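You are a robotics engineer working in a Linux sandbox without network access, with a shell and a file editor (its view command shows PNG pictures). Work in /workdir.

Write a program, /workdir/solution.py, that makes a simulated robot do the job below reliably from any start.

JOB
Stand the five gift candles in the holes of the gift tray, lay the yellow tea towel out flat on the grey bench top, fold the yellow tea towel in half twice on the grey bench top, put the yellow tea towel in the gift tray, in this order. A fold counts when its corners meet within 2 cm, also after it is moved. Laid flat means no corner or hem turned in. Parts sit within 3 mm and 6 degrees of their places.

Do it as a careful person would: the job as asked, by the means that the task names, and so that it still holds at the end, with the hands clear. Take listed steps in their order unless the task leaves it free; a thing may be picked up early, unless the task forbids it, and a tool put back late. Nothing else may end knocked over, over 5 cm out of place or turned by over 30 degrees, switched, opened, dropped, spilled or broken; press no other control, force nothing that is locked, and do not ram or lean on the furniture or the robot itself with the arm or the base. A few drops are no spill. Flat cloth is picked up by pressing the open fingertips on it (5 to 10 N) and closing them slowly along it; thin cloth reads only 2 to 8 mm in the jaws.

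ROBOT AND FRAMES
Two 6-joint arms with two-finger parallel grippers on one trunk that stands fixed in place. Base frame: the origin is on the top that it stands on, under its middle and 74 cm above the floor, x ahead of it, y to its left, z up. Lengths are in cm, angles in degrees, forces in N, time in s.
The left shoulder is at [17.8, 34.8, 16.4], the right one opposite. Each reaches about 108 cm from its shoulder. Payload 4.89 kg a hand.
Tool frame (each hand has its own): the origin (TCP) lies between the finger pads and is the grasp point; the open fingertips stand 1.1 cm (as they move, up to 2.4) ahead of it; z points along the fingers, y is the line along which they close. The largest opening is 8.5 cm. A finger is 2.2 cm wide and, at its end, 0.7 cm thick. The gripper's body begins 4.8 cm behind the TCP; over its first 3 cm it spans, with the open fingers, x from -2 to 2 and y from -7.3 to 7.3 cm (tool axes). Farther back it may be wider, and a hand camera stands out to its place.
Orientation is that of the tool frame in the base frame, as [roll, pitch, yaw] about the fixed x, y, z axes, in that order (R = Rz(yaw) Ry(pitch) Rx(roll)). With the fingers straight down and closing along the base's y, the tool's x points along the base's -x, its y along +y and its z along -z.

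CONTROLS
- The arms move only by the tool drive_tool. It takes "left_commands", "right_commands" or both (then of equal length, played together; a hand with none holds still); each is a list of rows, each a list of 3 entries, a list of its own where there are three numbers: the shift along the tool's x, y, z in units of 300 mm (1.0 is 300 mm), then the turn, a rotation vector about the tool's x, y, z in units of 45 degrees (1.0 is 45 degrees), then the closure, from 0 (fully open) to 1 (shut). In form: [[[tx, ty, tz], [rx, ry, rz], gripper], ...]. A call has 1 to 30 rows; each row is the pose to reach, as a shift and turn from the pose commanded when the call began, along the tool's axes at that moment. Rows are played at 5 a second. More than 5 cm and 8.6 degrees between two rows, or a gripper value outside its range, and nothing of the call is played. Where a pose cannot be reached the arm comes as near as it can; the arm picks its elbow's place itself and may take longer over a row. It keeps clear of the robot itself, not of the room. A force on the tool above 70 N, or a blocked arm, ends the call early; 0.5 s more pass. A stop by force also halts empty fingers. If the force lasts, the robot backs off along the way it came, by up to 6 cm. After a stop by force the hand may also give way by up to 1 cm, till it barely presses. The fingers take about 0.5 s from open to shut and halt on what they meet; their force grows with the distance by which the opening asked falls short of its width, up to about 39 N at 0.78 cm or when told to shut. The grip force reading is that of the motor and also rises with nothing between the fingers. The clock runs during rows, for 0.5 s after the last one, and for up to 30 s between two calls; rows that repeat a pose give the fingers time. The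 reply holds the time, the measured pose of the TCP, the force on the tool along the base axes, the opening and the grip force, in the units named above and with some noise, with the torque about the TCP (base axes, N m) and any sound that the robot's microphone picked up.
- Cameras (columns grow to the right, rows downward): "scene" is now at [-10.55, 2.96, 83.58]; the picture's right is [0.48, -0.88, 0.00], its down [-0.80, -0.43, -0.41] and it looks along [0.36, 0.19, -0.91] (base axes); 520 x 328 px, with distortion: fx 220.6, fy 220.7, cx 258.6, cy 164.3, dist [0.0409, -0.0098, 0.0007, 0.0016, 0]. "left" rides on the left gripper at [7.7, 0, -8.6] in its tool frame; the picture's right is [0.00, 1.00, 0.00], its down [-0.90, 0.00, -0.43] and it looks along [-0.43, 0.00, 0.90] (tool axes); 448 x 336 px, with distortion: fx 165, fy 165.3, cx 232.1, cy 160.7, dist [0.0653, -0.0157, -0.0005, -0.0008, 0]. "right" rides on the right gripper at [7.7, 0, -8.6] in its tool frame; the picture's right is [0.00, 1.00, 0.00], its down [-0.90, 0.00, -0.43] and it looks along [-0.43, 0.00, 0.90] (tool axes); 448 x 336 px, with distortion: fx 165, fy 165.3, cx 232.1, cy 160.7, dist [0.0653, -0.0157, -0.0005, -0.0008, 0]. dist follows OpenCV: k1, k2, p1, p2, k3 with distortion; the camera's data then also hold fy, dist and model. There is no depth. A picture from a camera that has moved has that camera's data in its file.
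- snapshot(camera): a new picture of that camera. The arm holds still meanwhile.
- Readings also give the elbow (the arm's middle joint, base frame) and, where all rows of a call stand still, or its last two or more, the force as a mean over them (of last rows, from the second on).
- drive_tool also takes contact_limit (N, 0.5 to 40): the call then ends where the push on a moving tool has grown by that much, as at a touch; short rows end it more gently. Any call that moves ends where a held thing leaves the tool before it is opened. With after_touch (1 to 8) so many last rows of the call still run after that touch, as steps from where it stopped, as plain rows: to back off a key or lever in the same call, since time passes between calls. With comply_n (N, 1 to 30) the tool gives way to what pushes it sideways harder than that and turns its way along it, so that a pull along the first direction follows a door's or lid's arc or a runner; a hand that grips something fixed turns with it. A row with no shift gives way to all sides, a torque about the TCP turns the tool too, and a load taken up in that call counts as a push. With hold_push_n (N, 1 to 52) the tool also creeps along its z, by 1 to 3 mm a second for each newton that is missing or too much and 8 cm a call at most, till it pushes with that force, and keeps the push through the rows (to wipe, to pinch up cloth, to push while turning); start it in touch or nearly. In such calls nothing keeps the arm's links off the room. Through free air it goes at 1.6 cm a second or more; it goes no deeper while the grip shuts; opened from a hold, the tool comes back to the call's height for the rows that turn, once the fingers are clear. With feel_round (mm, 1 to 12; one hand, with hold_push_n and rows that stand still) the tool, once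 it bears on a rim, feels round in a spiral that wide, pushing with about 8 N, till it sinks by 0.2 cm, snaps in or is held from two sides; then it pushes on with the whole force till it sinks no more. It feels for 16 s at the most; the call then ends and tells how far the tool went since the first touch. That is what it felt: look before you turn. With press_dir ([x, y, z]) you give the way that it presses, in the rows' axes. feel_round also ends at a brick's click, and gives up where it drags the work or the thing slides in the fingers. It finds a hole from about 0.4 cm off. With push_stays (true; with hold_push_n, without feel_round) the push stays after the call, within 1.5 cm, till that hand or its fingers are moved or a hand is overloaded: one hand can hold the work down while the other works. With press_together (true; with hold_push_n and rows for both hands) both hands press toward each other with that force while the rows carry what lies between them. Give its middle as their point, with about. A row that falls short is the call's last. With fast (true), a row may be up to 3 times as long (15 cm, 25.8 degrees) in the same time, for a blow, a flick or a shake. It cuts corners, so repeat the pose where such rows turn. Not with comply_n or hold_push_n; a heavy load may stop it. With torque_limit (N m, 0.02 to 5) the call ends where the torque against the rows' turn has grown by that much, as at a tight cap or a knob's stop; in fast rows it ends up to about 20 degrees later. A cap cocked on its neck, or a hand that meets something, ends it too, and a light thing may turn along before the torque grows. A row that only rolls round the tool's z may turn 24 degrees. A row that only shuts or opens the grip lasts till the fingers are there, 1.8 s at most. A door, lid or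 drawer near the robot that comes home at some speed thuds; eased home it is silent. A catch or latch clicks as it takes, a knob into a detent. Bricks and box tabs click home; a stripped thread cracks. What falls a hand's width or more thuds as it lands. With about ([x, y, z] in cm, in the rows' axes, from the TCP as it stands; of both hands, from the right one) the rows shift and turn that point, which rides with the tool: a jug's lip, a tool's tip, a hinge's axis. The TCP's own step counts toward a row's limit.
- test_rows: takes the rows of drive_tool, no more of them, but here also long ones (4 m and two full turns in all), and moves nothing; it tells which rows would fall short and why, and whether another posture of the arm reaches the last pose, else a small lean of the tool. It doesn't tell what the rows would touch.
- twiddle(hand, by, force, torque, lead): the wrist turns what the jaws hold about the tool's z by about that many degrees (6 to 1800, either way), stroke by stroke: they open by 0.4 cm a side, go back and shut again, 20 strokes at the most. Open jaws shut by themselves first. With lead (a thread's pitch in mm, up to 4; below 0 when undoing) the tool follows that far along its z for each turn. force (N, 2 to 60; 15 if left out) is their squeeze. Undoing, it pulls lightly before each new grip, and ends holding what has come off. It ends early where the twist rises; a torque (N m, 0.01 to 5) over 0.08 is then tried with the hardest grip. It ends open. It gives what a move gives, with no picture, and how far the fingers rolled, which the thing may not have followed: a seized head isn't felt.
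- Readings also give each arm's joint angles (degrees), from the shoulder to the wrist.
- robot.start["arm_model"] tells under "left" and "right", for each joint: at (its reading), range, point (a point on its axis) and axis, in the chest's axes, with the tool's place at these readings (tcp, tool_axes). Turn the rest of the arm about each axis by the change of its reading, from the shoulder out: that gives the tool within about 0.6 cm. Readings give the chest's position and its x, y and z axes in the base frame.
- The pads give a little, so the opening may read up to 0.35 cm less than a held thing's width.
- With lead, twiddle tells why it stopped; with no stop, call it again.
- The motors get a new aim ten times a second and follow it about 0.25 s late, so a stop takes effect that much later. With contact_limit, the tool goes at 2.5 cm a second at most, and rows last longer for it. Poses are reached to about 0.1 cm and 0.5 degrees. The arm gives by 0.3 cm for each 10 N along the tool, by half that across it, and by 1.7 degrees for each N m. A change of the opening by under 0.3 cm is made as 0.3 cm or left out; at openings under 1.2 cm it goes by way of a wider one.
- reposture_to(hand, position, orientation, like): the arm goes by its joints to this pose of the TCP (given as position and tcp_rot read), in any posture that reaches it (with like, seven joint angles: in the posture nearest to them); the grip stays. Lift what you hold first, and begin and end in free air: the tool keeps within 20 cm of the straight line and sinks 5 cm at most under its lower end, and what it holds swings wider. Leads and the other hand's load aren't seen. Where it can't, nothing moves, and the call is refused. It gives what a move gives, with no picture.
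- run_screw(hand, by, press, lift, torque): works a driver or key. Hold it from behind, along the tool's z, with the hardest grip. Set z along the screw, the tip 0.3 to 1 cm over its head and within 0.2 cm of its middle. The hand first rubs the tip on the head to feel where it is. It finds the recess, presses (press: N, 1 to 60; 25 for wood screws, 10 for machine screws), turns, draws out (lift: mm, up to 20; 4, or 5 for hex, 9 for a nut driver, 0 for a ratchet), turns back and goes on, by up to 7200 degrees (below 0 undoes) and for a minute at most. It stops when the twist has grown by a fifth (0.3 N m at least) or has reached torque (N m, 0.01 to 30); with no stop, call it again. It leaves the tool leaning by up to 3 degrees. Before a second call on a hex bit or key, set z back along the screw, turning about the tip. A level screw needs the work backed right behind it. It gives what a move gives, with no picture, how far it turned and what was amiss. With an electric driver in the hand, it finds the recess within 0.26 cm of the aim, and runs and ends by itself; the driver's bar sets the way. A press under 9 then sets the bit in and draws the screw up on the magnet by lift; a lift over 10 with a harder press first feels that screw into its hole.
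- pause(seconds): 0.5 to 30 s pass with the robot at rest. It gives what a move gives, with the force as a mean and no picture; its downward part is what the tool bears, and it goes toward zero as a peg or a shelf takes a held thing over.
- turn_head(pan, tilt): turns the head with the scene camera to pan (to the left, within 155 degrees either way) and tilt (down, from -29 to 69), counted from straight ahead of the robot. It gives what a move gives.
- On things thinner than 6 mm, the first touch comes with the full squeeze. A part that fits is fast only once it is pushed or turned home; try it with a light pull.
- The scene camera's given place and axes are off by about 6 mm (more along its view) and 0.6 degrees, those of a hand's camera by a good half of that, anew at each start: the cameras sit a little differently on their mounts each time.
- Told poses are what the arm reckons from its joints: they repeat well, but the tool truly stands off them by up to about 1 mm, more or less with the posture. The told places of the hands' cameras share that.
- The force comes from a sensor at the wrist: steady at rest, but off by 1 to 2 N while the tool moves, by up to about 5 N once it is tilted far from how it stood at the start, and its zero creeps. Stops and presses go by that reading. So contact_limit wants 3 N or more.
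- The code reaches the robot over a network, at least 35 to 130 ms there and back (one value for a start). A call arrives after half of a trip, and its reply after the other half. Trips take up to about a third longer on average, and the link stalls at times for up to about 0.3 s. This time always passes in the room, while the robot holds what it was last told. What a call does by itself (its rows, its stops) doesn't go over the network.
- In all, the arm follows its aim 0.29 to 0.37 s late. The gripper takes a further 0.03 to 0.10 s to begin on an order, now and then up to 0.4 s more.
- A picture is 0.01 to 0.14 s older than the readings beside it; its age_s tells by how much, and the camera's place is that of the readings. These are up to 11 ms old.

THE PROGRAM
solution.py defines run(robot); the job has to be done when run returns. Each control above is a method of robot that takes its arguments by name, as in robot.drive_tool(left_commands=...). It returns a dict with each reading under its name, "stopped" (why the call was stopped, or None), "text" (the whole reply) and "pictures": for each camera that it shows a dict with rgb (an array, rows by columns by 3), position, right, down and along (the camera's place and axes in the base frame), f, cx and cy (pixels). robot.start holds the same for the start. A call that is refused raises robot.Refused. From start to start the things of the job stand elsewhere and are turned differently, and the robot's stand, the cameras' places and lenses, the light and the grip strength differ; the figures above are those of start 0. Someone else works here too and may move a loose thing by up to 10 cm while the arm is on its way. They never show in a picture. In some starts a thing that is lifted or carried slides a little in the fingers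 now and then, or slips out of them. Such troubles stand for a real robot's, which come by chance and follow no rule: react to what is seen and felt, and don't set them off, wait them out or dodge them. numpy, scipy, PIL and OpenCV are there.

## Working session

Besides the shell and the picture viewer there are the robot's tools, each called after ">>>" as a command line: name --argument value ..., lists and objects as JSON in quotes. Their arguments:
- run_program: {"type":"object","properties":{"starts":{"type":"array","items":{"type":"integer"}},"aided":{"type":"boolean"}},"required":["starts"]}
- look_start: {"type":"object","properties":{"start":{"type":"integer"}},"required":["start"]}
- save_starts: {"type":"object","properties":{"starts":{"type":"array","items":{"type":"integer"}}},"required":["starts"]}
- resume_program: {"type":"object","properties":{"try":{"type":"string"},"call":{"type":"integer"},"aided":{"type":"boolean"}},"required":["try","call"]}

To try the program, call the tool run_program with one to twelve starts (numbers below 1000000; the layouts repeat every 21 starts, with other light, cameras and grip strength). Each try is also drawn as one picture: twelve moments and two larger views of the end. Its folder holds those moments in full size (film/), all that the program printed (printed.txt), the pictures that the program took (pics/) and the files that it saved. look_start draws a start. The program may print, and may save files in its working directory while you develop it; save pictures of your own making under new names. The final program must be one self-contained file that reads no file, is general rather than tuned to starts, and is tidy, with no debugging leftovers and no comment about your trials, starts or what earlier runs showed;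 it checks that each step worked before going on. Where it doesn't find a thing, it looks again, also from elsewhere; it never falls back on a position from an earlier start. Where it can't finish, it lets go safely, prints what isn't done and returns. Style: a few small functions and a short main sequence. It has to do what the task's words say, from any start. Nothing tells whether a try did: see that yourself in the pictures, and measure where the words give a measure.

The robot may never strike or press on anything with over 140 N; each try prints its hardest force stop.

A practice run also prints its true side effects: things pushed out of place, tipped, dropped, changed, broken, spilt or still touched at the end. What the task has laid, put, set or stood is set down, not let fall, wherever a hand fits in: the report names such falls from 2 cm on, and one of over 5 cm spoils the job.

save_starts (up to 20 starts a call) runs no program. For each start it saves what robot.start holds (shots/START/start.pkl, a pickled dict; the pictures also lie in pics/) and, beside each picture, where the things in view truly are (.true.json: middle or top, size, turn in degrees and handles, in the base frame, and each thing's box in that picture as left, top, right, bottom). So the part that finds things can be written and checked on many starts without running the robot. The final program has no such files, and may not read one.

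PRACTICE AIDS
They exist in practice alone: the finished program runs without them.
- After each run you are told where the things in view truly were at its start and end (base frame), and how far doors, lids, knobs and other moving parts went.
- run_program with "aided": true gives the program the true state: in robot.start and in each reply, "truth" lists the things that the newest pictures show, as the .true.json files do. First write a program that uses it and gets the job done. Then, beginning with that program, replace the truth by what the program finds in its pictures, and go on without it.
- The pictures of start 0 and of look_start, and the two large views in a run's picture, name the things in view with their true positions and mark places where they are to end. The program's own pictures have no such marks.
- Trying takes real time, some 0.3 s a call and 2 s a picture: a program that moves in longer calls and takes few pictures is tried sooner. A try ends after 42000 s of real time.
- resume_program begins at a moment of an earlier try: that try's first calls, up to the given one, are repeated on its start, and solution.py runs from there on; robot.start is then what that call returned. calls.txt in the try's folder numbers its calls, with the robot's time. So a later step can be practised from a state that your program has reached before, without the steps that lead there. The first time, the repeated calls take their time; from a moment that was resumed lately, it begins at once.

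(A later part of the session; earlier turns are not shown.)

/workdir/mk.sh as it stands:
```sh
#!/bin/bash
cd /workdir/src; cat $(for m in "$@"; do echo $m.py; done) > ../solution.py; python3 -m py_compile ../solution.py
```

```bash
cd /workdir && cat src/c_tray.py src/d_candle.py
```

```text
# ---------------------------------------------------------------- seeing the tray

TRAY_HALF, TRAY_HEIGHT, TRAY_FLOOR = np.array([15.0, 16.0]), 3.0, 0.5
FLOOR_MIDDLE, FLOOR_HALF = np.array([-2.9, 0.0]), np.array([11.5, 15.4])
HOLE_RADIUS = 2.05
HOLES = np.array([[11.5, 6.2 * k, 2.0] for k in range(-2, 3)])    # rims, in the tray's own frame
RING = np.insert(heading(np.arange(0, 360, 10)).T, 2, 0, axis=1)


class Tray:
    def __init__(self, middle, yaw):
        self.middle, self.yaw = np.array(middle[:2], float), yaw
        self.axes = Rotation.from_euler("z", yaw, degrees=True).as_matrix()
        self.holes = self.points(HOLES)

    def points(self, local):
        return np.asarray(local, float) @ self.axes.T + np.r_[self.middle, 0]

    def box(self, middle=0.0, half=TRAY_HALF):
        """Points on the tray's bottom and top, or on a part of them."""
        return self.points(list(itertools.product(*np.linspace(middle - half, middle + half, 9).T, (0, TRAY_HEIGHT))))

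    def distance(self, points):
        """How far points are beside the tray."""
        return norm(np.maximum(abs((points[..., :2] - self.middle) @ self.axes[:2, :2]) - TRAY_HALF, 0), axis=-1)

    def clearance(self, points):
        """How far points are from the tray's floor, strip and walls."""
        local = (points[..., :2] - self.middle) @ self.axes[:2, :2]
        to_strip = np.maximum(FLOOR_MIDDLE[0] + FLOOR_HALF[0] - local[..., 0], points[..., 2] - HOLES[0, 2])
        to_walls = np.maximum((TRAY_HALF - 0.6 - abs(local)).min(-1), points[..., 2] - TRAY_HEIGHT)
        return np.maximum(np.minimum.reduce([points[..., 2] - TRAY_FLOOR, to_strip, to_walls]), self.distance(points))


def find_hole(picture, guess):
    """The middle of a hole's rim near the guess, and whether it is plain to see."""
    for step in (0.3, 0.08, 0.02):
        places = guess + step * np.array(list(itertools.product(range(-4, 5), range(-4, 5), [0])))
        inside, outside = (sample(picture["rgb"], project(picture, places[:, None] + (HOLE_RADIUS + more) * RING)) + 1
                           for more in (-0.2, 0.2))
        red = np.median(outside, axis=1, keepdims=True)
        unlike = np.minimum(norm(np.array([inside, outside]) - red, axis=-1) / norm(red, axis=-1), 0.4).mean(-1)
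        best = np.argmax(unlike[0] - unlike[1])
        guess = places[best]
    return guess, unlike[0, best] - unlike[1, best] > 0.05 and redness(red[best, 0]) > 0.25


def redness(rgb):
    return np.log(rgb + 6) @ [1, -2, 1]


def outline_contrast(picture, tray, band):
    """How much more like wood the picture is just inside the tray's outline than just outside it."""
    normals = np.repeat([[1, 0], [-1, 0], [0, 1], [0, -1]], 25, axis=0)
    edge = TRAY_HALF * (normals + normals[:, ::-1] * np.tile(np.linspace(-0.96, 0.96, 25), 4)[:, None])
    eye = (picture["position"][:2] - tray.middle) @ tray.axes[:2, :2]
    heights = TRAY_HEIGHT * (np.sum((eye - edge) * normals, 1) < 0)
    points = tray.points([np.c_[edge + more * normals, heights] for more in (-band, band)])
    inside, outside = np.log(sample(picture["rgb"], project(picture, points)) + 6) @ [2, 0, -1]
    return np.tanh(inside - outside).mean()


def find_tray(picture):
    """The tray: roughly from its red strip, then from its outline."""
    view = TopView(picture, HOLES[0, 2])
    red = (redness(view.rgb) > 0.4) & (view.rgb[..., 0] > 1.5 * view.rgb[..., 1]) & (abs(view.xy[..., 1] - 20) < 50)
    labels, count = ndimage.label(cv2.dilate(red.astype(np.uint8), disc(3 * view.SCALE)))
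    if not count:
        raise Failed("the tray is not in view")
    middle, size, angle = cv2.minAreaRect(view.xy[red & (labels == np.bincount(labels[red]).argmax())].astype(np.float32))
    yaws = angle + (90 if size[0] > size[1] else 0) + np.array([0, 180])
    trays = [Tray(middle - HOLES[0, 0] * heading(yaw), wrap(yaw)) for yaw in yaws]
    picture = dict(picture, rgb=picture["rgb"].astype(np.float32))
    for step in (1, 0.3, 0.1, 0.03):
        trays = [max((Tray(tray.middle + step * np.array(change[:2]), tray.yaw + 2 * step * change[2]) for tray in trays
                      for change in itertools.product(range(-3, 4), repeat=3)),
                     key=lambda tray: outline_contrast(picture, tray, max(step, 0.45)))]
    log("  contrast", round(outline_contrast(picture, trays[0], 1), 2))  # dbg
    if outline_contrast(picture, trays[0], 1) < 0.25:
        raise Failed("the tray is not in view")
    return trays[0]


def fit_holes(tray, pictures, free, mounts=0):
    """The tray, and the errors of so many hand cameras' mounts, that agree best with the free holes seen."""
    seen = [(picture, k, project(picture, place)) for picture in pictures for k in free
            for place, plain in [find_hole(picture, tray.holes[k])] if plain]

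    def unpack(change):
        return Tray(tray.middle + change[:2], tray.yaw + change[2]), dict(zip(HANDS, change[3:].reshape(-1, 6)))

    def misses(change):
        moved, mount = unpack(change)
        pixels = [project(remounted(picture, mount.get(picture["hand"], np.zeros(6))), moved.holes[k]) - pixel
                  for picture, k, pixel in seen]
        return np.concatenate([change[:3], change[3:] / 0.3, np.ravel(pixels) / 0.3])

    return unpack(optimize.least_squares(misses, np.zeros(3 + 6 * mounts), loss="cauchy", f_scale=2).x)


def locate_tray(rig):
    """The tray and the picture that shows it; looks from several places if need be."""
    for xy, height in (((31, 20), 44), ((38, 10), 55), ((26, 28), 55)):
        picture = look_at(rig, "left", xy, height)
        with contextlib.suppress(Failed):
            return find_tray(picture), picture
    raise Failed("the tray can't be found")


def calibrate(rig):
    """Finds how the hand cameras sit on their mounts, from views of the holes."""
    park(rig, "right")
    tray, overview = locate_tray(rig)
    pictures = [overview] + [look_at(rig, "left", tray.holes[2], 30, yaw) for yaw in (0, -70, 60)]
    travel(rig, {"left": pose_at((45, 58), 25)})
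    pictures += [look_at(rig, "right", tray.holes[2], height, yaw) for height, yaw in ((32, -80), (32, -10))]
    pictures.append(look_at(rig, "right", (32, 0), 54))
    park(rig, "right")
    rig.mount = fit_holes(tray, pictures, range(len(HOLES)), mounts=2)[1]


# ---------------------------------------------------------------- seeing the candles

CANDLE_RADIUS, CANDLE_HALF = 1.9, 2.6
GLOW = 0.3          # pixels by which a bright edge seems to stand out
RANDOM = np.random.default_rng(0)


class Candle:
    """A candle's middle, its axis toward the wick, and how well the pictures bear that out."""

    def __init__(self, middle, axis, score=0.0):
        self.middle, self.axis, self.score = middle, axis, score
        self.tilt = np.degrees(np.arccos(np.clip(axis[2], -1, 1)))

    def clearance(self, points):
        along = (points - self.middle) @ self.axis
        across = norm(points - self.middle - along[..., None] * self.axis, axis=-1)
        to_wick = np.maximum(across - 1.1, abs(along - CANDLE_HALF) - 1.2)
        return np.minimum(np.maximum(across - CANDLE_RADIUS, abs(along) - CANDLE_HALF), to_wick)

    def tries(self, tried):
        """The holds of the earlier tries at this place."""
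        return [hold for place, hold in tried if norm(place - self.middle) < 2]


def with_wax(picture, tray):
    """Adds layers to the picture: its colours on a log scale, and how like wax each pixel is."""
    logs = np.log(cv2.GaussianBlur(picture["rgb"], (0, 0), 0.6) + 1.0)
    red, green, blue = np.moveaxis(logs - np.log(TopView(picture).bench_colour()), -1, 0)
    yellow = green - blue
    not_bench, not_board = (yellow + 0.5 * green - 0.16) / 0.1, (0.08 - red + green + 0.6 * yellow.clip(0)) / 0.08
    not_yellow, not_green = (0.38 - yellow - 0.25 * green.clip(0)) / 0.1, (logs @ [1, -1, 0] + 0.25) / 0.1
    wax = np.minimum.reduce([not_bench, not_board, not_yellow, not_green])
    in_tray = filled_hull(wax.shape, project(picture, tray.box(FLOOR_MIDDLE, FLOOR_HALF)))
    wood = np.median([0.5, *(red - blue)[in_tray & (green > 0)]])
    wax[in_tray] = ((wood - 0.16 - red + blue) / 0.14)[in_tray]
    return dict(picture, layers=np.dstack([logs, np.clip(0.5 + wax, 0, 1)]).astype(np.float32))


def candle_edges(eye, middles, axes, grow):
    """For each cylinder, points on its outline as seen from the eye, then on the near rim of its visible end."""
    radius, half = CANDLE_RADIUS + grow, CANDLE_HALF + grow
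    ahead = np.sum((eye - middles) * axes, -1, keepdims=True)
    across = eye - middles - ahead * axes
    tangent = np.arccos(np.minimum(radius / norm(across, axis=-1, keepdims=True), 1))
    spread, ones = np.linspace(-0.9, 0.9, 10), np.ones((len(middles), 10))
    near_arc, far_arc = tangent * spread, np.pi + (np.pi - tangent) * spread
    angle = np.hstack([tangent * ones, -tangent * ones, near_arc, np.where(abs(ahead) > half, far_arc, near_arc), near_arc])
    along = np.sign(ahead) * np.hstack([half * spread * ones] * 2 + [-half * ones, half * ones, (CANDLE_HALF - grow) * ones])
    around = np.cos(angle)[..., None] * unit(across)[:, None] + np.sin(angle)[..., None] * np.cross(axes, unit(across))[:, None]
    return middles[:, None] + along[..., None] * axes[:, None] + radius * around


def candle_scores(picture, middles, axes, band=1.2):
    eye = picture["position"]
    inside, outside = (sample(picture["layers"], project(picture, candle_edges(eye, middles, axes, grow)))
                       for grow in np.add(GLOW, (-band, band)) * norm(middles[0] - eye) / picture["f"])
    step = np.tanh(norm((inside - outside)[..., :3], axis=-1) / 0.8) * (0.3 + 0.7 * inside[..., 3])
    return (step.mean(1) + (inside - outside)[:, :40, 3].mean(1)) / 2


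def refine(pictures, place, floor, axis, turn):
    """The cylinder near the place whose edges agree best with the pictures; its axis is varied by `turn`."""
    tries = np.r_[place, axis] + RANDOM.normal(size=(400, 6)) * np.r_[0.7, 0.7, 0.7, turn]
    for band in (3.5, 3, 2.5, 2, 1.7, 1.4, 1.4, 1.4):
        tries[:, 3:] = unit(tries[:, 3:])
        tries[:, 2] = tries[:, 2].clip(floor + CANDLE_HALF * abs(tries[:, 5]) + CANDLE_RADIUS * norm(tries[:, 3:5], axis=1))
        scores = np.mean([candle_scores(picture, tries[:, :3], tries[:, 3:], band) for picture in pictures], axis=0)
        best = tries[np.argsort(-scores)[:16]]
        best[:, 3:] *= np.sign(best[:, 3:] @ best[0, 3:])[:, None]
        tries = best.repeat(9, 0) + RANDOM.multivariate_normal(np.zeros(6), 0.7 * np.cov(best.T), 144)
    return Candle(best[:5, :3].mean(0), unit(best[:5, 3:].mean(0)), scores.max())


def fit_candle(pictures, tray, place):
    """The candle near the place: upright, lying or, if that fits clearly better, leaning."""
    in_tray = tray.distance(place) == 0
    fits = [refine(pictures, place, TRAY_FLOOR * in_tray, axis, turn)
            for axis, turn in ((UP, (0, 0, 0)), (0 * UP, (1, 1, 0)), (UP, (0.8, 0.8, 0)))]
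    fits[2].score -= 0.13 if 7 < fits[2].tilt < 80 else 1
    FITS[:] = fits  # dbg
    best = max(fits, key=lambda candle: candle.score)
    return Candle(best.middle, best.axis, best.score * (1.5 if in_tray else 1))    # its sides hardly show against wood


def wick_evidence(picture, middle, axis):
    """How plainly a short thin line stands out from this end of the candle."""
    sight = unit(picture["position"] - middle - CANDLE_HALF * axis)
    lines = middle + (CANDLE_HALF + np.linspace(0.3, 1.9, 17))[:, None, None] * axis
    shade = sample(picture["layers"][..., 1], project(picture, lines + np.outer(np.linspace(-0.5, 0.5, 11), unit(np.cross(sight, axis)))))
    wick, beyond = (np.sqrt(np.max(np.median(part[:, 3:-3] - part[:, :-6], 0) * np.median(part[:, 3:-3] - part[:, 6:], 0)).clip(0))
                    for part in (shade[:6], shade[-6:]))
    return max(wick - beyond, 0) * (-0.3 < sight @ axis < 0.87)


def wick_up(pictures, candle):
    """The candle with its axis toward the wick."""
    ends = [sum(wick_evidence(picture, candle.middle, axis) for picture in pictures) + 0.1 * axis[2]
            for axis in (candle.axis, -candle.axis)]
    WICK[:] = sorted(ends)  # dbg
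    return Candle(candle.middle, candle.axis * (1 if ends[0] > ends[1] else -1), candle.score)


def is_filled(pictures, hole):
    """Whether at least two pictures show a candle's top right above this hole."""
    top = np.r_[hole[:2], TRAY_FLOOR + 2 * CANDLE_HALF] + 1.3 * RING[None]
    return sum(np.quantile(sample(picture["layers"][..., 3], project(picture, top)), 0.25) > 0.4 for picture in pictures) > 1


def standing_in_tray(place):
    return Candle(np.r_[place[:2], TRAY_FLOOR + CANDLE_HALF], UP)


def find_loose(pictures, tray, seated, tried):
    """The candles other than the seated ones."""
    grid = np.moveaxis(np.mgrid[4:BENCH_FRONT:0.5, -15:70:0.5, 2:3.6:0.75], 0, -1).reshape(-1, 510, 3)
    waxy = np.sort([sample(cv2.GaussianBlur(picture["layers"][..., 3], (0, 0), 3), project(picture, grid))
                    for picture in pictures], axis=0)[-2:].prod(0)
    candles = []
    for _ in range(30):
        if waxy.max() < 0.1:
            break
        seed = grid.reshape(-1, 3)[waxy.argmax()]
        candle = fit_candle(pictures, tray, seed)
        waxy[(norm(grid - seed, axis=-1) < 2.5) | (candle.clearance(grid) < 1.6)] = 0
        if min(tray.clearance(candle.middle), candle.middle[2]) > 1.3 and candle.score > 0.35:
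            candles.append(candle)
    loose = []
    for candle in sorted(candles, key=lambda candle: 0.1 * len(candle.tries(tried)) - candle.score):
        if all(norm(candle.middle - other.middle) > 3.2 for other in seated + loose):
            loose.append(candle)
    log("  scores", np.array([c.score for c in loose[:7]]))  # dbg
    return loose[:len(HOLES) - len(seated)]
```

```bash
cd /workdir && cat src/d_handle.py src/x9.py src/x6.py src/x7.py; cat lc.sh lq.sh lg.py sv.py zp.py
```

```text
# ---------------------------------------------------------------- moving the candles

GRASP_OPENING, RELEASE_OPENING = 6.2, 5.2
# A hold is the slant of the fingers to the candle's axis, and how far from its middle toward the wick they close.
HOLDS = [*itertools.product((0, 15, -15), [1.1]), *itertools.product((30, -30, 45, -45, 53, -53), [1.5]),
         *itertools.product((70, -70, 90, -90, 115, -115, 135, -135), (0, 1.4, -1.4))]


def hand_points(opening):
    """Points on the gripper and its camera, in the tool's frame, as it closes from this opening on a candle."""
    fingers = [(x, side * (width / 2 + out), finger_reach(width) - back)
               for width in np.linspace(2 * CANDLE_RADIUS, opening, 3) for side in (-1, 1) for x in (-1.1, 0, 1.1)
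               for out, back in ((0, 0), (0.8, 0), (1, 1.8), (1.7, 3.6), (3.1, 5.1))]
    sections = [(0, 2, 2, -4.8), (0, 2.2, 7, -7), (0, 3.8, 3, -8.3), (0, 3.8, 3, -10), (0, 4.5, 4, -14),
                (7.7, 1.5, 1, -8.4), (8.3, 2, 4, -9.8)]
    return np.array(fingers + [(x + side * thick, y, z) for x, thick, wide, z in sections
                               for side in (-1, 1) for y in np.linspace(-wide, wide, wide + 2)])


def backed_off(pose):
    return shifted(pose, 7 * unit(UP - tool_axes(pose)[:, 2]))


def best_pose(rig, candle, hold, obstacles, opening):
    """The best pose that gives this hold on a candle, and how good it is."""
    level = unit(np.cross(candle.axis + (1e-3, 0, 0), UP))
    easy_yaw = bearing(candle.middle - rig.base["left"]) + 25
    hand = hand_points(opening)
    options = [(-np.inf, None)]
    for across in Rotation.from_rotvec(np.outer(range(0, 360, 12), candle.axis), degrees=True).apply(level):
        along = -heading(hold[0]) @ [candle.axis, np.cross(across, candle.axis)]
        if along[2] > -0.55:
            continue
        axes = np.array([np.cross(across, along), across, along]).T
        pose = pose_from(candle.middle + hold[1] * candle.axis - 1.5 * along, axes, easy_yaw)
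        points = pose[:3] + hand @ axes.T
        clear = min([points[:, 2].min()] + [thing.clearance(points).min() for thing in obstacles])
        room = min(rig.margin("left", pose), rig.margin("left", backed_off(pose))) if clear > 0.1 else 0
        if room > 0.2 and abs(pose[5] - easy_yaw) < 155:
            crowding = np.max(np.minimum(abs(points[:, 1] - 30) - 29, 13 - points[:, 2])).clip(0)
            ease = min(clear, 0.8) + min(room, 3) / 3 - 0.15 * crowding - 2 * abs(across[2]) - 2 * along[2]
            options.append((ease - abs(pose[5] - easy_yaw) / 500, pose))
    return max(options, key=lambda option: option[0])


def best_setting(rig, tray, filled, hold, others, into_hole=True):
    """Where a candle in this hold is best put: in a hole, else upright or else lying on the tray's floor."""
    spots = [tray.points([*FLOOR_MIDDLE, 0])[:2] + shift for shift in ((3, 0), (-3, -4), (-3, 4))]
    candles = others + [standing_in_tray(hole) for hole in tray.holes[filled]]
    if abs(hold[0]) > 60:
        goals = [(-6, Candle(np.r_[xy, TRAY_FLOOR + CANDLE_RADIUS], np.r_[heading(way), 0])) for xy in spots for way in (0, 50)]
    else:
        goals = [(-3, standing_in_tray(xy)) for xy in spots] + [(0, standing_in_tray(xy)) for xy in tray.holes if into_hole]
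    options = [(-np.inf, None, None)]
    for worth, goal in goals:
        if all(other.clearance(goal.middle) > CANDLE_HALF + 0.5 for other in candles):
            ease, pose = best_pose(rig, goal, hold, [tray, *candles], RELEASE_OPENING)
            options.append((worth + ease, pose, goal))
    return max(options, key=lambda option: option[0])


def plan_grasp(rig, tray, filled, loose, choice, tried):
    """The candle of the choice to move next, its hold and the pose for it; earlier tries count against them."""
    settings = {hold: best_setting(rig, tray, filled, hold, [c for c in loose if c not in choice])[0] for hold in HOLDS}
    obstacles = [tray, *loose, *map(standing_in_tray, tray.holes[filled])]
    options = [(-np.inf, choice[len(tried) % len(choice)], None, None)]
    for candle, hold in itertools.product(choice, HOLDS):
        ease, pose = best_pose(rig, candle, hold, [thing for thing in obstacles if thing is not candle], GRASP_OPENING)
        doubt = sum(1 + (hold == earlier) for place, earlier in tried if norm(place - candle.middle) < 2)
        options.append((ease + settings[hold] - doubt + 20 * min(candle.score, 0.65), candle, hold, pose))
    return max(options, key=lambda option: option[0])[1:]


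def survey_candles(rig, tried):
    """The tray, which of its holes are filled, and the other candles."""
    tray, overview = locate_tray(rig)
    pictures = [overview, look_at(rig, "left", (24, 46), 44, -80), look_at(rig, "left", (34, 44), 47)]
    pictures = [with_wax(picture, tray) for picture in pictures]
    filled = np.array([is_filled(pictures, hole) for hole in tray.holes])
    if not filled.all():
        tray = fit_holes(tray, [overview, look_at(rig, "left", tray.holes[~filled].mean(0), 30)], np.flatnonzero(~filled))[0]
    log("# survey", rig.robot.n, rig.state["time"], tray.middle, round(tray.yaw, 1), filled * 1); keep(rig, pictures)  # dbg
    return tray, filled, find_loose(pictures, tray, [standing_in_tray(hole) for hole in tray.holes[filled]], tried)


def inspect(rig, tray, candle):
    """The candle as seen from close by."""
    pictures = [with_wax(look_at(rig, "left", np.clip(candle.middle[:2], (17, -5), 56) + shift, 26), tray)
                for shift in ((-5, -8), (-5, 8), (6, 0))]
    seen = wick_up(pictures, fit_candle(pictures, tray, candle.middle))
    log_candle(rig, "inspect", candle, seen); keep(rig, pictures)  # dbg
    if seen.score < 0.42:
        raise Failed("the candle is not where it seemed to be")
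    return seen


def check_held(rig):
    if abs(rig.width("left") - 2 * CANDLE_RADIUS) > 0.3:
        raise Failed("the candle is not in the fingers")


def pick_candle(rig, tray, candle, pose):
    travel(rig, {"left": backed_off(pose)}, GRASP_OPENING)
    score = candle_scores(with_wax(rig.picture("left"), tray), candle.middle[None], candle.axis[None], 4)[0]
    log("  still there", round(score, 2))  # dbg
    if score < 0.2 * candle.score:
        raise Failed("the candle has been moved")
    if rig.move({"left": pose}, step=0.5, contact_limit=8):
        raise Failed("the way to the candle is blocked")
    rig.move({"left": pose}, 0, least=4, settle=1)
    check_held(rig)
    rig.move({"left": backed_off(pose)}, step=1.5)
    check_held(rig)


def lower_candle(rig, pose):
    """Lowers the candle till it bears, and feels for the hole if that is on its rim. True if it got down."""
    travel(rig, {"left": shifted(pose, 6.5 * UP)})
    check_held(rig)
    rig.picture("left"); log_candle(rig, "held", Candle(GOAL[0].middle + (rig.pose("left") - pose)[:3], GOAL[0].axis)); pose = shifted(pose, test_offset())  # dbg
    if not rig.move({"left": shifted(pose, 2.2 * UP)}, step=0.5, contact_limit=5):
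        rig.move({"left": shifted(pose, -1.5 * UP)}, step=0.15, contact_limit=4)
    log("  above", round(rig.pose("left")[2] - pose[2], 2), rig.wrench("left")[0])  # dbg
    if 1.1 < rig.pose("left")[2] - pose[2] < 2.6:
        rig.move({"left": rig.pose("left")}, least=5, hold_push_n=6, feel_round=6, press_dir=(-UP @ tool_axes(pose)).tolist())
        log("  felt", round(rig.pose("left")[2] - pose[2], 2))  # dbg
    return rig.pose("left")[2] - pose[2] < 1.1


def set_candle(rig, tray, filled, hold, others):
    """Puts the candle in a hole; if it won't go in, also after a new look at the tray, on the tray's floor."""
    for into_hole in (True, True, False):
        _, pose, goal = best_setting(rig, tray, filled, hold, others, into_hole)
        if pose is not None: GOAL[:] = [goal]; log("  goal", goal.middle, pose[3:])  # dbg
        if pose is not None and lower_candle(rig, pose):
            rig.move({"left": rig.pose("left")}, RELEASE_OPENING, settle=1)
            rig.move({"left": backed_off(rig.pose("left"))}, step=1.5)
            return
        if into_hole:
            tray = locate_tray(rig)[0]
    raise Failed("the candle does not get down")


def roll_clear(rig, tray, candle):
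    """Rolls a candle that the fingers can't get round away from the tray's wall."""
    way = 2 * unit(tray.middle - candle.middle[:2]) * (-1 if tray.distance(candle.middle) else 1)
    pose = rig.stance("left", pose_at(candle.middle[:2] - way / 2, candle.middle[2] + 7, wrap(bearing(way), 180)))
    travel(rig, {"left": shifted(pose, -finger_reach(0) * tool_axes(pose)[:2, 2])}, 0)
    rig.move({"left": shifted(rig.pose("left"), -4 * UP)}, step=0.15, contact_limit=3)
    rig.move({"left": shifted(rig.pose("left"), np.r_[2 * way, -0.1])}, step=0.2, settle=3)
    rig.move({"left": shifted(rig.pose("left"), 4 * UP)}, step=0.5)


def stand_candles(rig):
    tried = []
    for _ in range(18):
        tray, filled, loose = survey_candles(rig, tried)
        if filled.all():
            return tray
        try:
            if not loose:
                continue
            candle = plan_grasp(rig, tray, filled, loose, loose, tried)[0]
            tried.append((candle.middle, None))
            loose.remove(candle)
            candle = inspect(rig, tray, candle)
            _, hold, pose = plan_grasp(rig, tray, filled, loose, [candle], tried)
            log("  hold", hold, candle.middle, pose)  # dbg
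            if hold:
                tried[-1] = candle.middle, hold
                pick_candle(rig, tray, candle, pose)
                set_candle(rig, tray, filled, hold, loose)
            elif len(candle.tries(tried)) > 1:
                roll_clear(rig, tray, candle)
        except Failed as trouble:
            log("TROUBLE", trouble)  # dbg
            if rig.opening["left"] == 0 and rig.width("left") > 1:
                rig.move({"left": at_height(rig.pose("left"), 2)}, step=0.5, contact_limit=5)
            rig.grip(["left"], GRASP_OPENING)
            rig.move({"left": backed_off(rig.pose("left"))}, step=1.5)
    raise Failed("not all candles stand in their holes")
def run(robot):
    rig = make_rig(robot)
    try:
        calibrate(rig)
        stand_candles(rig)
    except Failed as e:
        log('FAILED', e)
def slide_tray(rig, tray, goal):
    ways = []
    for x, y, turn in ((-14.7, 0, 90), (-1, 15.7, 0), (-1, -15.7, 0)):
        yaw = wrap(tray.yaw + turn, 180)
        ways.append([pose_at(t.points([x, y, 0]), 3.4, yaw + wrap(t.yaw - tray.yaw)) for t in (tray, goal)])
    start, end = max(ways, key=lambda way: min(min(rig.margin('left', at_height(p, z)) for p in way for z in (3.4, 10)), 1) * 20 + way[0][1])
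    rig.move({'left': [rig.stance('left', at_height(start, 12)), start]}, 3.0)
    rig.grip(['left'], 0)
    rig.move({'left': end}, step=0.8, least=int(abs(end - start)[5] / 3) + 1)
    log('torque', rig.state['left_torque'])
    rig.grip(['left'], 3); rig.move({'left': rig.stance('left', at_height(rig.pose('left'), 12))})
def true_tray(rig):
    t = truth(rig, 'gift tray')[0]; log('tray', t['centre'], t['yaw']); return Tray(t['centre'], t['yaw'])
def finish(rig, tray, stage=0):
    if stage <= 0: spread_towel(rig, tray); log('STAGE flat', rig.robot.n)
    if stage <= 1: fold(rig, tray, TOWEL_LENGTH); log('STAGE fold1', rig.robot.n)
    if stage <= 2:
        towel = survey_towel(rig, tray); towel.misfit(TOWEL_LENGTH / 2, TOWEL_WIDTH)
        turn_folded(rig, towel)
    if stage <= 3: fold(rig, tray, TOWEL_WIDTH); log('STAGE fold2', rig.robot.n)
    survey_towel(rig, tray).misfit(TOWEL_WIDTH / 2, TOWEL_LENGTH / 2)
    put_in_tray(rig, tray)
    park(rig, 'left', 'right'); p = look_down(rig, 'left', (40, 20), 40); log_towel(rig, 'STAGE tray'); true_tray(rig)
    dump('tray', TopView(p, 1).rgb[360:40:-1, 640:290:-1])
def run(robot):
    rig = make_rig(robot); tray = true_tray(rig)
    try:
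        park(rig, 'right'); park(rig, 'left')
        yaw = round(tray.yaw / 90) * 90
        goal = Tray((np.clip(tray.middle[0] + 3, 34, 37), 20 if yaw % 180 else 21), yaw); log('goal', goal.middle, yaw)
        slide_tray(rig, tray, goal)
        look_down(rig, 'left', (40, 20), 40); tray = true_tray(rig)
        finish(rig, tray)
    except Failed as e:
        log('FAILED', e); rig.picture('right'); log_towel(rig, 'end')
def run(robot):
    rig = make_rig(robot); tray = Tray((34, 20), 90)
    try:
        finish(rig, tray, 1)
    except Failed as e:
        log('FAILED', e); rig.picture('right'); log_towel(rig, 'end')
#!/bin/bash
./lq.sh "$@" | grep -v "scores\|still there 0.[4-9]" | sed 's/  */ /g; s/\[ /[/g; s/ \]/]/g; s/ s0.00//; s/\(hold ([^)]*)\) \(\[[^]]*\]\).*/\1 \2/; s/inspect \([0-9]*\) \[[^]]*\]/i\1/; s/the left tool went since the first touch://' | awk '/^(#|==)/{printf "\n"} {printf "%s", $0} END{print ""}'
#!/bin/bash
for r in "$@"; do echo "== $r"; grep -v '^   \. \|^   ! ' runs/$r/log.txt | sed 's/ real [0-9]*//; s/, /,/g' | cut -c1-190; done
import sys,re
f=sys.argv[1]; a=int(sys.argv[2]) if len(sys.argv)>2 else 0; b=int(sys.argv[3]) if len(sys.argv)>3 else 9999
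n=0
for l in open(f'runs/{f}/log.txt'):
    m=re.match(r'   \. (\d+) t=(\S+) (\w+) \[(.*?)\] F \[(.*?)\] w (\S+) (\S+)',l)
    if m:
        n=int(m[1]); p=[float(x) for x in m[4].split()]
        l=f"{n} {float(m[2]):.0f}s {m[3][0]} {p[0]:.1f},{p[1]:.1f},{p[2]:.2f} {p[3]:.0f},{p[4]:.0f},{p[5]:.0f} F{m[5].replace(' ','')} w{m[6]} {m[7]}\n"
    if a<=n<=b and not l.startswith('   ! '): print(l[:220].strip())
import sys,glob
from mont import mont
f=[x for r in sys.argv[3:] for x in sorted(glob.glob(f'runs/{r}' if r.endswith('png') else f'runs/{r}/d0*.png'))]
mont(f,'v/a.png',int(sys.argv[1]),float(sys.argv[2]),[x.split('start')[1][:-4] for x in f])
import sys
from PIL import Image
run=sys.argv[1]; box=tuple(map(int,sys.argv[2].split(','))); sc=float(sys.argv[3]); cols=int(sys.argv[4]); fs=sys.argv[5:]
import glob
al=sorted(glob.glob(f'runs/{run}/pics/*.png'))
w,h=int((box[2]-box[0])*sc),int((box[3]-box[1])*sc)
W=Image.new('RGB',(cols*w,-(-len(fs)//cols)*h))
for i,f in enumerate(fs):
    W.paste(Image.open(al[int(f)]).crop(box).resize((w,h),Image.LANCZOS),((i%cols)*w,(i//cols)*h))
W.save('v/a.png')
```

```bash
cd /workdir && ./mk.sh a_core dbg b_vision c_tray d_candle d_handle x9 && cat src/e_towel.py
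```

```text
# ---------------------------------------------------------------- seeing the towel

TOWEL_LENGTH, TOWEL_WIDTH = 49.6, 34.6
LANE = -15.7        # y of the middle of the strip of bench between the tray and the right arm
NEAR_LIMIT = 5.2    # x of the towel's near hem when it just clears the robot
OVERHANG = 2.5      # how far an edge stands out over the bench's front to be taken by its faces
INSET = 1.6         # how far from the side a corner is held


class Towel:
    """The towel's outline in one picture, or the part of it that lies around a place."""

    def __init__(self, picture, tray, around=None):
        self.view = view = TopView(picture, 0.2)
        red, green, blue = np.moveaxis(view.balanced(), -1, 0)
        self.yellowness = (green - blue) / (green + 0.03)
        yellow = (self.yellowness > 0.26) & (green > 0.55 * red) & (green < 1.1 * red)
        yellow &= ~view.covered_by(tray.box(half=TRAY_HALF + 0.5)) & (view.xy[..., 0] < BENCH_FRONT + 12)
        if around is not None:
            yellow &= norm(view.xy - around, axis=-1) < 7
        yellow = cv2.morphologyEx(yellow.astype(np.uint8), cv2.MORPH_OPEN, disc(1))
        labels, count = ndimage.label(cv2.morphologyEx(yellow, cv2.MORPH_CLOSE, disc(1.4 * view.SCALE)))
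        sizes = ndimage.sum(yellow, labels, range(1, count + 1))
        if count == 0 or sizes.max() < 5 * view.SCALE ** 2:
            raise Failed("the towel is not in view")
        self.mask = ndimage.binary_fill_holes(labels == 1 + sizes.argmax())
        self.area, self.middle = self.mask.sum() / view.SCALE ** 2, view.xy[self.mask].mean(0)
        cells = cv2.findContours(self.mask.astype(np.uint8), cv2.RETR_EXTERNAL, cv2.CHAIN_APPROX_NONE)[0][0][:, 0]
        self.outline = view.xy[cells[:, 1], cells[:, 0]]
        slope = np.tensordot([1, 1j], np.gradient(self.yellowness), 1)
        inside = ndimage.distance_transform_edt(self.mask) > view.SCALE
        self.skew = wrap(np.angle(np.sum(slope[inside] ** 2), deg=True) / 2, 90)
        self.far, self.near = (np.array([self.corner(self.skew + a), self.corner(self.skew - a)]) for a in (45, 135))

    def tip(self, toward):
        """The point of the outline that lies farthest toward a bearing."""
        return self.outline[np.argmax(self.outline @ heading(toward))]

    def corner(self, toward):
        """The square corner that points toward a bearing."""
        near = self.outline[norm(self.outline - self.tip(toward), axis=1) < 3.5]
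        return sum(np.max(near @ heading(a)) * heading(a) for a in (toward - 45, toward + 45))

    def misfit(self, length, width):
        """How far the outline is from a whole rectangle of this length along x and this width."""
        sides = [*(norm(self.far - self.near, axis=1) - length),
                 *(norm(np.diff([self.far, self.near], axis=1), axis=2)[:, 0] - width)]
        blunt = [norm(self.outline - corner, axis=1).min() for corner in (*self.far, *self.near)]
        log("misfit", np.array(sides), np.array(blunt), (self.area - length * width) / (length + width))  # dbg
        return np.abs([*sides, *blunt, (self.area - length * width) / (length + width)]).max()

    def covers(self, xy):
        return sample(self.mask, self.view.cells(xy)[None, None]).item() > 0.5

    def edge_from(self, toward, sense):
        """Points of the outline with their outward bearings, going round from a tip; sense 1 is clockwise."""
        start = np.argmax(self.outline @ heading(toward))
        points = self.outline[(start - sense * np.arange(len(self.outline) // 2)) % len(self.outline)]
        return [(a, bearing(b - a) + 90 * sense) for a, b in zip(points[5::3], points[30::3])]


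def survey_towel(rig, tray):
    park(rig, "left")
    towel = Towel(look_at(rig, "right", (32, LANE), 54), tray)
    show_towel(rig, towel, "survey", *towel.far, *towel.near)  # dbg
    return towel


# ---------------------------------------------------------------- sliding the towel

def skimming(pose, opening, gap):
    """The pose raised or lowered so that its lowest fingertip is `gap` above the bench."""
    return at_height(pose, gap + abs(tool_axes(pose)[2]) @ [1.1, opening / 2 + 0.7, finger_reach(opening)])


def press_on(rig, poses):
    """Sets the fingertips down on what lies under them."""
    rig.move({hand: skimming(pose, rig.opening[hand], 0.9) for hand, pose in poses.items()}, step=2)
    rig.move({hand: rig.pose(hand) for hand in poses}, least=7, hold_push_n=7)


def slide(rig, places, pivot, *steps):
    """Moves the cloth under the fingertips; a step is (where the pivot goes, how far the cloth is turned by then)."""
    stops = np.array([[*pivot, 0]] + [[*xy, turn] for xy, turn in steps])
    stops = np.concatenate([np.linspace(a, b, 2 + int(abs(b - a)[2] / 15)) for a, b in zip(stops, stops[1:])])
    paths = {}
    for hand, place in places.items():
        arm = place - pivot
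        paths[hand] = np.array([pose_at(xy + norm(arm) * heading(bearing(arm) + turn), 2, turn - stops[-1, 2] / 2)
                                for *xy, turn in stops])
        paths[hand][:, 3] = max(rig.stance(hand, pose, [0])[3] for pose in paths[hand])
    rig.move({hand: rig.stance(hand, at_height(path[0], 11)) for hand, path in paths.items()}, 6)
    press_on(rig, {hand: path[0] for hand, path in paths.items()})
    rig.move({hand: path[1:] + rig.pose(hand) - path[0] for hand, path in paths.items()}, step=0.6, hold_push_n=8)
    rig.move({hand: rig.stance(hand, shifted(rig.pose(hand), 6 * UP)) for hand in paths})


def pull_in(rig, tray):
    """Slides the towel square onto the bench, with the fingertips off its middle as far as the turn needs."""
    for _ in range(4):
        towel = survey_towel(rig, tray)
        hem, out = towel.near.mean(0), towel.tip(0)[0] - BENCH_FRONT
        if out < 0.2 or out < 1.2 and hem[0] < NEAR_LIMIT + 0.7:
            break
        goal, turn, inward = np.array([NEAR_LIMIT, LANE]), -towel.skew, 7
        if towel.area < 800 or abs(turn) > 20 or hem[0] < NEAR_LIMIT + 0.7:
            hem, turn, inward = towel.middle, 0, 0
            goal = np.array([hem[0] - 9, LANE])
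        aside = np.clip(4.5 * turn / norm(goal - hem), -11, 11)
        hand = "right" if aside > -2 else "left"
        if hand == "left":
            park(rig, "right")
        slide(rig, {hand: hem + inward * heading(-turn) + aside * heading(90 - turn)}, hem, (goal, turn))
    return towel


def push_out(rig, tray):
    """Slides the towel until its far edge stands out over the bench's front."""
    for _ in range(4):
        towel = survey_towel(rig, tray)
        left, right = towel.far
        if abs(towel.far[:, 0] - BENCH_FRONT - OVERHANG).max() < 0.6 and abs(left[1] + 1.5) < 4.5:
            return towel
        goal = (BENCH_FRONT + OVERHANG + 0.1, np.clip(left[1], -2, 1.5))
        slide(rig, {"left": left - (8, 3), "right": right - (8, -3)}, left, (goal, 90 - bearing(left - right)))
    raise Failed("the towel does not slide to the bench's edge")


def turn_folded(rig, towel):
    """Gives the once folded towel a quarter turn."""
    slide(rig, {"left": towel.middle + (-8, 11), "right": towel.middle + (8, -11)}, towel.middle,
          ((38, -19), -20), ((38, -19), -50), ((BENCH_FRONT + OVERHANG - TOWEL_WIDTH / 2, -13), -90 - towel.skew))


# ---------------------------------------------------------------- holding the towel

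def hem_pose(rig, hand, xy, z, pitch, ahead=0.0, opening=0.0):
    """The pose with the wrist tipped toward `ahead` by about `pitch`, and the lower fingertip at xy and z."""
    for more in (0, 8, -8, 16, -16, 24, -24, 32, -32, 40):
        pose = pose_at(xy, z, ahead - 90 * SIDE[hand], (pitch + more) * heading(ahead))
        _, across, along = tool_axes(pose).T
        pose = shifted(pose, -SIDE[hand] * opening / 2 * across - finger_reach(opening) * along)
        if rig.margin(hand, pose) > 0.3:
            return pose
    raise Failed(f"the {hand} hand can't hold the towel at {np.round(xy)}")


def fingertips(rig):
    return np.array([rig.pose(hand)[:3] + finger_reach(0) * tool_axes(rig.pose(hand))[:, 2] for hand in HANDS])


def span_of(rig):
    return norm(np.subtract(*fingertips(rig)))


def carry(rig, paths, step, **options):
    if rig.move(paths, step=step, **options) and not options or min(map(rig.width, paths)) < 0.08:
        raise Failed("the towel is not in the fingers")
    if step < 1.6 and len(paths) > 1: rig.picture("right"); log_towel(rig, "carry")  # dbg


def carry_edge(rig, origin, steps, ahead=0.0, span=None, step=1.5, **options):
    """Moves both hands side by side, facing `ahead`; a step is (way ahead from the origin, height, pitch)."""
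    aside = (span or span_of(rig)) / 2 * heading(ahead + 90)
    carry(rig, {hand: [hem_pose(rig, hand, origin + way * heading(ahead) + SIDE[hand] * aside, z, pitch, ahead)
                       for way, z, pitch in steps] for hand in HANDS}, step, **options)


def slip_out(rig, ahead, *shifts):
    """Lifts the upper fingers and draws the lower ones away; a shift is (way ahead, way up)."""
    tips = dict(zip(HANDS, fingertips(rig)))
    pitch = {hand: rig.pose(hand)[3:5] @ heading(ahead) for hand in HANDS}
    for part in ([(0, 0)], shifts):
        rig.move({hand: [hem_pose(rig, hand, tip[:2] + way * heading(ahead), tip[2] + up, pitch[hand], ahead, 3)
                         for way, up in part] for hand, tip in tips.items()}, 3, step=1.2, least=4)
    rig.picture("right"); log_towel(rig, "slip_out")  # dbg


def take_far_edge(rig, tray):
    """Takes the far corners by their faces, from outside the bench; gives the length of cloth in the jaws."""
    corners = dict(zip(HANDS, push_out(rig, tray).far))

    def poses(*places, opening=7):
        return {hand: [hem_pose(rig, hand, (BENCH_FRONT + out, corner[1] - INSET * SIDE[hand]), z, 50, 0, opening)
                       for out, z in places] for hand, corner in corners.items()}

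    rig.move(poses((2, 9), (5.5, 2), (5.5, -3.5)), 7)
    rig.move(poses((1, -3.5), (0.8, -1.5), (0.7, 0.3)), step=1.2)
    rig.move(poses((0.5, 0.3), opening=0), 0, least=12, settle=1)
    log("widths", [rig.width(hand) for hand in HANDS])  # dbg
    return (corners["left"][0] + corners["right"][0]) / 2 - BENCH_FRONT - 1.1


def hang(rig, xy, length, clearance=1.5):
    """Lifts the held edge until the cloth hangs still above xy."""
    carry_edge(rig, fingertips(rig).mean(0)[:2], [(0, 6, 40)], step=2.5)
    carry_edge(rig, xy, [(0, length - 8, 0)], step=2.5)
    carry_edge(rig, xy, [(0, length + clearance, 0)], step=0.8)
    rig.pause(1.5)


def lay_down(rig, landing, length, ahead=0.0, floor=0.0, pitches=(0, 20)):
    """Lowers the hanging cloth while moving ahead, so that it lies flat from the landing place on."""
    places = (0, length + 1.5), (2, length), (8, length - 4), (length - 2, 6), (length, 1.1)
    steps = [(way, floor + z, np.interp(way, (0, length - 2), pitches)) for way, z in places]
    carry_edge(rig, landing, steps, ahead)


# ---------------------------------------------------------------- spreading the towel

def pinch_pose(rig, hand, tray, towel, toward):
    """The first place along the edge from a tip with room for one finger on the cloth and one beside it."""
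    for place, outward in towel.edge_from(toward, SIDE[hand]):
        inner, outer = place - 3.6 * heading(outward), place + heading(outward)
        if towel.covers(inner) and inner[0] < BENCH_FRONT - 2.5 and min(map(tray.distance, (inner, outer))) > 2:
            yaw = wrap(outward, 360 if abs(wrap(outward)) < 115 else 180) - 90 * SIDE[hand]
            for lean in (0, 15, -15, 30, -30):
                pose = pose_at((inner + outer) / 2, 2.5, yaw, lean * heading(yaw))
                if rig.margin(hand, pose) > 0.5:
                    return place, pose, inner - outer
    raise Failed(f"the {hand} hand can't get at the towel's edge")


def pinch_tip(rig, hand, tray, towel, toward):
    """Holds the cloth down with one finger and scoops its edge up with the other."""
    place, pose, stroke = pinch_pose(rig, hand, tray, towel, toward)
    rig.move({hand: rig.stance(hand, at_height(pose, 11))}, norm(stroke))
    near = Towel(rig.picture(hand), tray, place)
    moved = min(near.outline - place, key=norm)
    show_towel(rig, near, "near", place, place + moved)  # dbg
    if norm(moved) > 2.5:
        raise Failed("the towel's edge is not where it was")
    press_on(rig, {hand: shifted(pose, moved)})
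    rig.move({hand: shifted(rig.pose(hand), stroke / 2)}, 0, least=14, settle=2, hold_push_n=7)
    log("pinch", hand, rig.pose(hand), "->", rig.width(hand))  # dbg
    carry(rig, {hand: shifted(rig.pose(hand), 0.6 * UP)}, 1)


def stretch(rig):
    """Lifts the towel clear of the bench and draws it taut between the hands; gives their distance."""
    carry_edge(rig, (40, LANE), [(2, 18, 0), (0, 51, 0)], span=span_of(rig) - 1, step=3)
    carry_edge(rig, (40, LANE), [(0, 51, 0)], span=58, step=0.5, contact_limit=3.5)
    log("span", span_of(rig))  # dbg
    return span_of(rig) - 1


def drag_on(rig, span):
    """Lowers the towel in front of the bench and draws it on over the edge, which strokes it open."""
    end = np.interp(span, (34, 44), (21, 26))
    steps = (62, 51, 0), (62, 20, 0), (48, 14, 0), (32, 8, 0)
    carry_edge(rig, (0, max(LANE, span / 2 - 39)), steps, span=span, step=2.5)
    carry_edge(rig, (end, LANE), [(4, 7, 0), (0, 1.5, 0)], span=min(span, 36), step=2.5)
    slip_out(rig, 0, (-2.5, 0), (1, 2), (1, 8))


def spread_towel(rig, tray):
    for attempt in range(4):
        towel = pull_in(rig, tray)
        if towel.misfit(TOWEL_LENGTH, TOWEL_WIDTH) < 1.2:
            return
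        if towel.area > 1300 and norm(np.subtract(*towel.far)) > TOWEL_WIDTH - 4:
            length = TOWEL_LENGTH - take_far_edge(rig, tray)
            hang(rig, (22, LANE), length)
        else:
            for hand, toward in (("right", -45), ("left", 45)) if attempt else (("right", -20), ("left", 90)):
                pinch_tip(rig, hand, tray, towel, toward)
            span, length = stretch(rig), TOWEL_LENGTH - 3.5
            if not 29 < span < 35:
                drag_on(rig, span)
                continue
            carry_edge(rig, (22, LANE), [(0, 51, 0)], span=span)
        lay_down(rig, (22, LANE), length)
        slip_out(rig, 0, (3, 2), (0, 8))
    raise Failed("the towel does not lie flat")


# ---------------------------------------------------------------- folding the towel

def fold(rig, tray, length):
    """Takes up the far edge, lays the lower half down toward the robot and the upper half back on it."""
    held = take_far_edge(rig, tray)
    free, radius = length - held, length / 2 - held - 0.6
    hem = np.array([50.5, fingertips(rig)[:, 1].mean()])
    carry_edge(rig, hem, [(6, 6, 40), (9, free - 12, 0), (10, free + 1, 0), (10, free - 6, 0)], step=2)
    carry_edge(rig, hem, [(-11, free - 5, 0)], step=1.2)
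    arc = [(*(radius * heading(angle) - (length / 2, -0.2)), pitch)
           for angle, pitch in ((95, 10), (78, 10), (60, 10), (42, 32), (25, 50))]
    for steps in arc[:3], [*arc[3:], (-held - 1, 1.4, 50)]:
        left, right = (Towel(rig.picture(hand), tray, hem + (0, SIDE[hand] * span_of(rig) / 2)).corner(45 * SIDE[hand])
                       for hand in HANDS)
        log("under", left, right)  # dbg
        hem, ahead = (left + right) / 2, bearing(left - right) - 90
        carry_edge(rig, hem, steps, ahead, step=1.2)
    slip_out(rig, ahead, (4, 0), (4, 7))


def put_in_tray(rig, tray):
    length = TOWEL_WIDTH / 2 - take_far_edge(rig, tray)
    ahead = wrap(tray.yaw + 45, 180) - 45
    landing = tray.points([-2.9, 0, 0])[:2] - 10.3 * heading(ahead)
    carry_edge(rig, fingertips(rig).mean(0)[:2], [(0, 6, 40), (-8, length + 8, 30)], step=2)
    carry_edge(rig, (42, 3), [(0, length + 8, 30)], ahead / 2)
    carry_edge(rig, landing, [(2, length + 8, 30), (1, length + 2.5, 30)], ahead)
    lay_down(rig, landing, length, ahead, 0.5, (30, 30))
    slip_out(rig, ahead, (2, 1), (2.5, 9))
```

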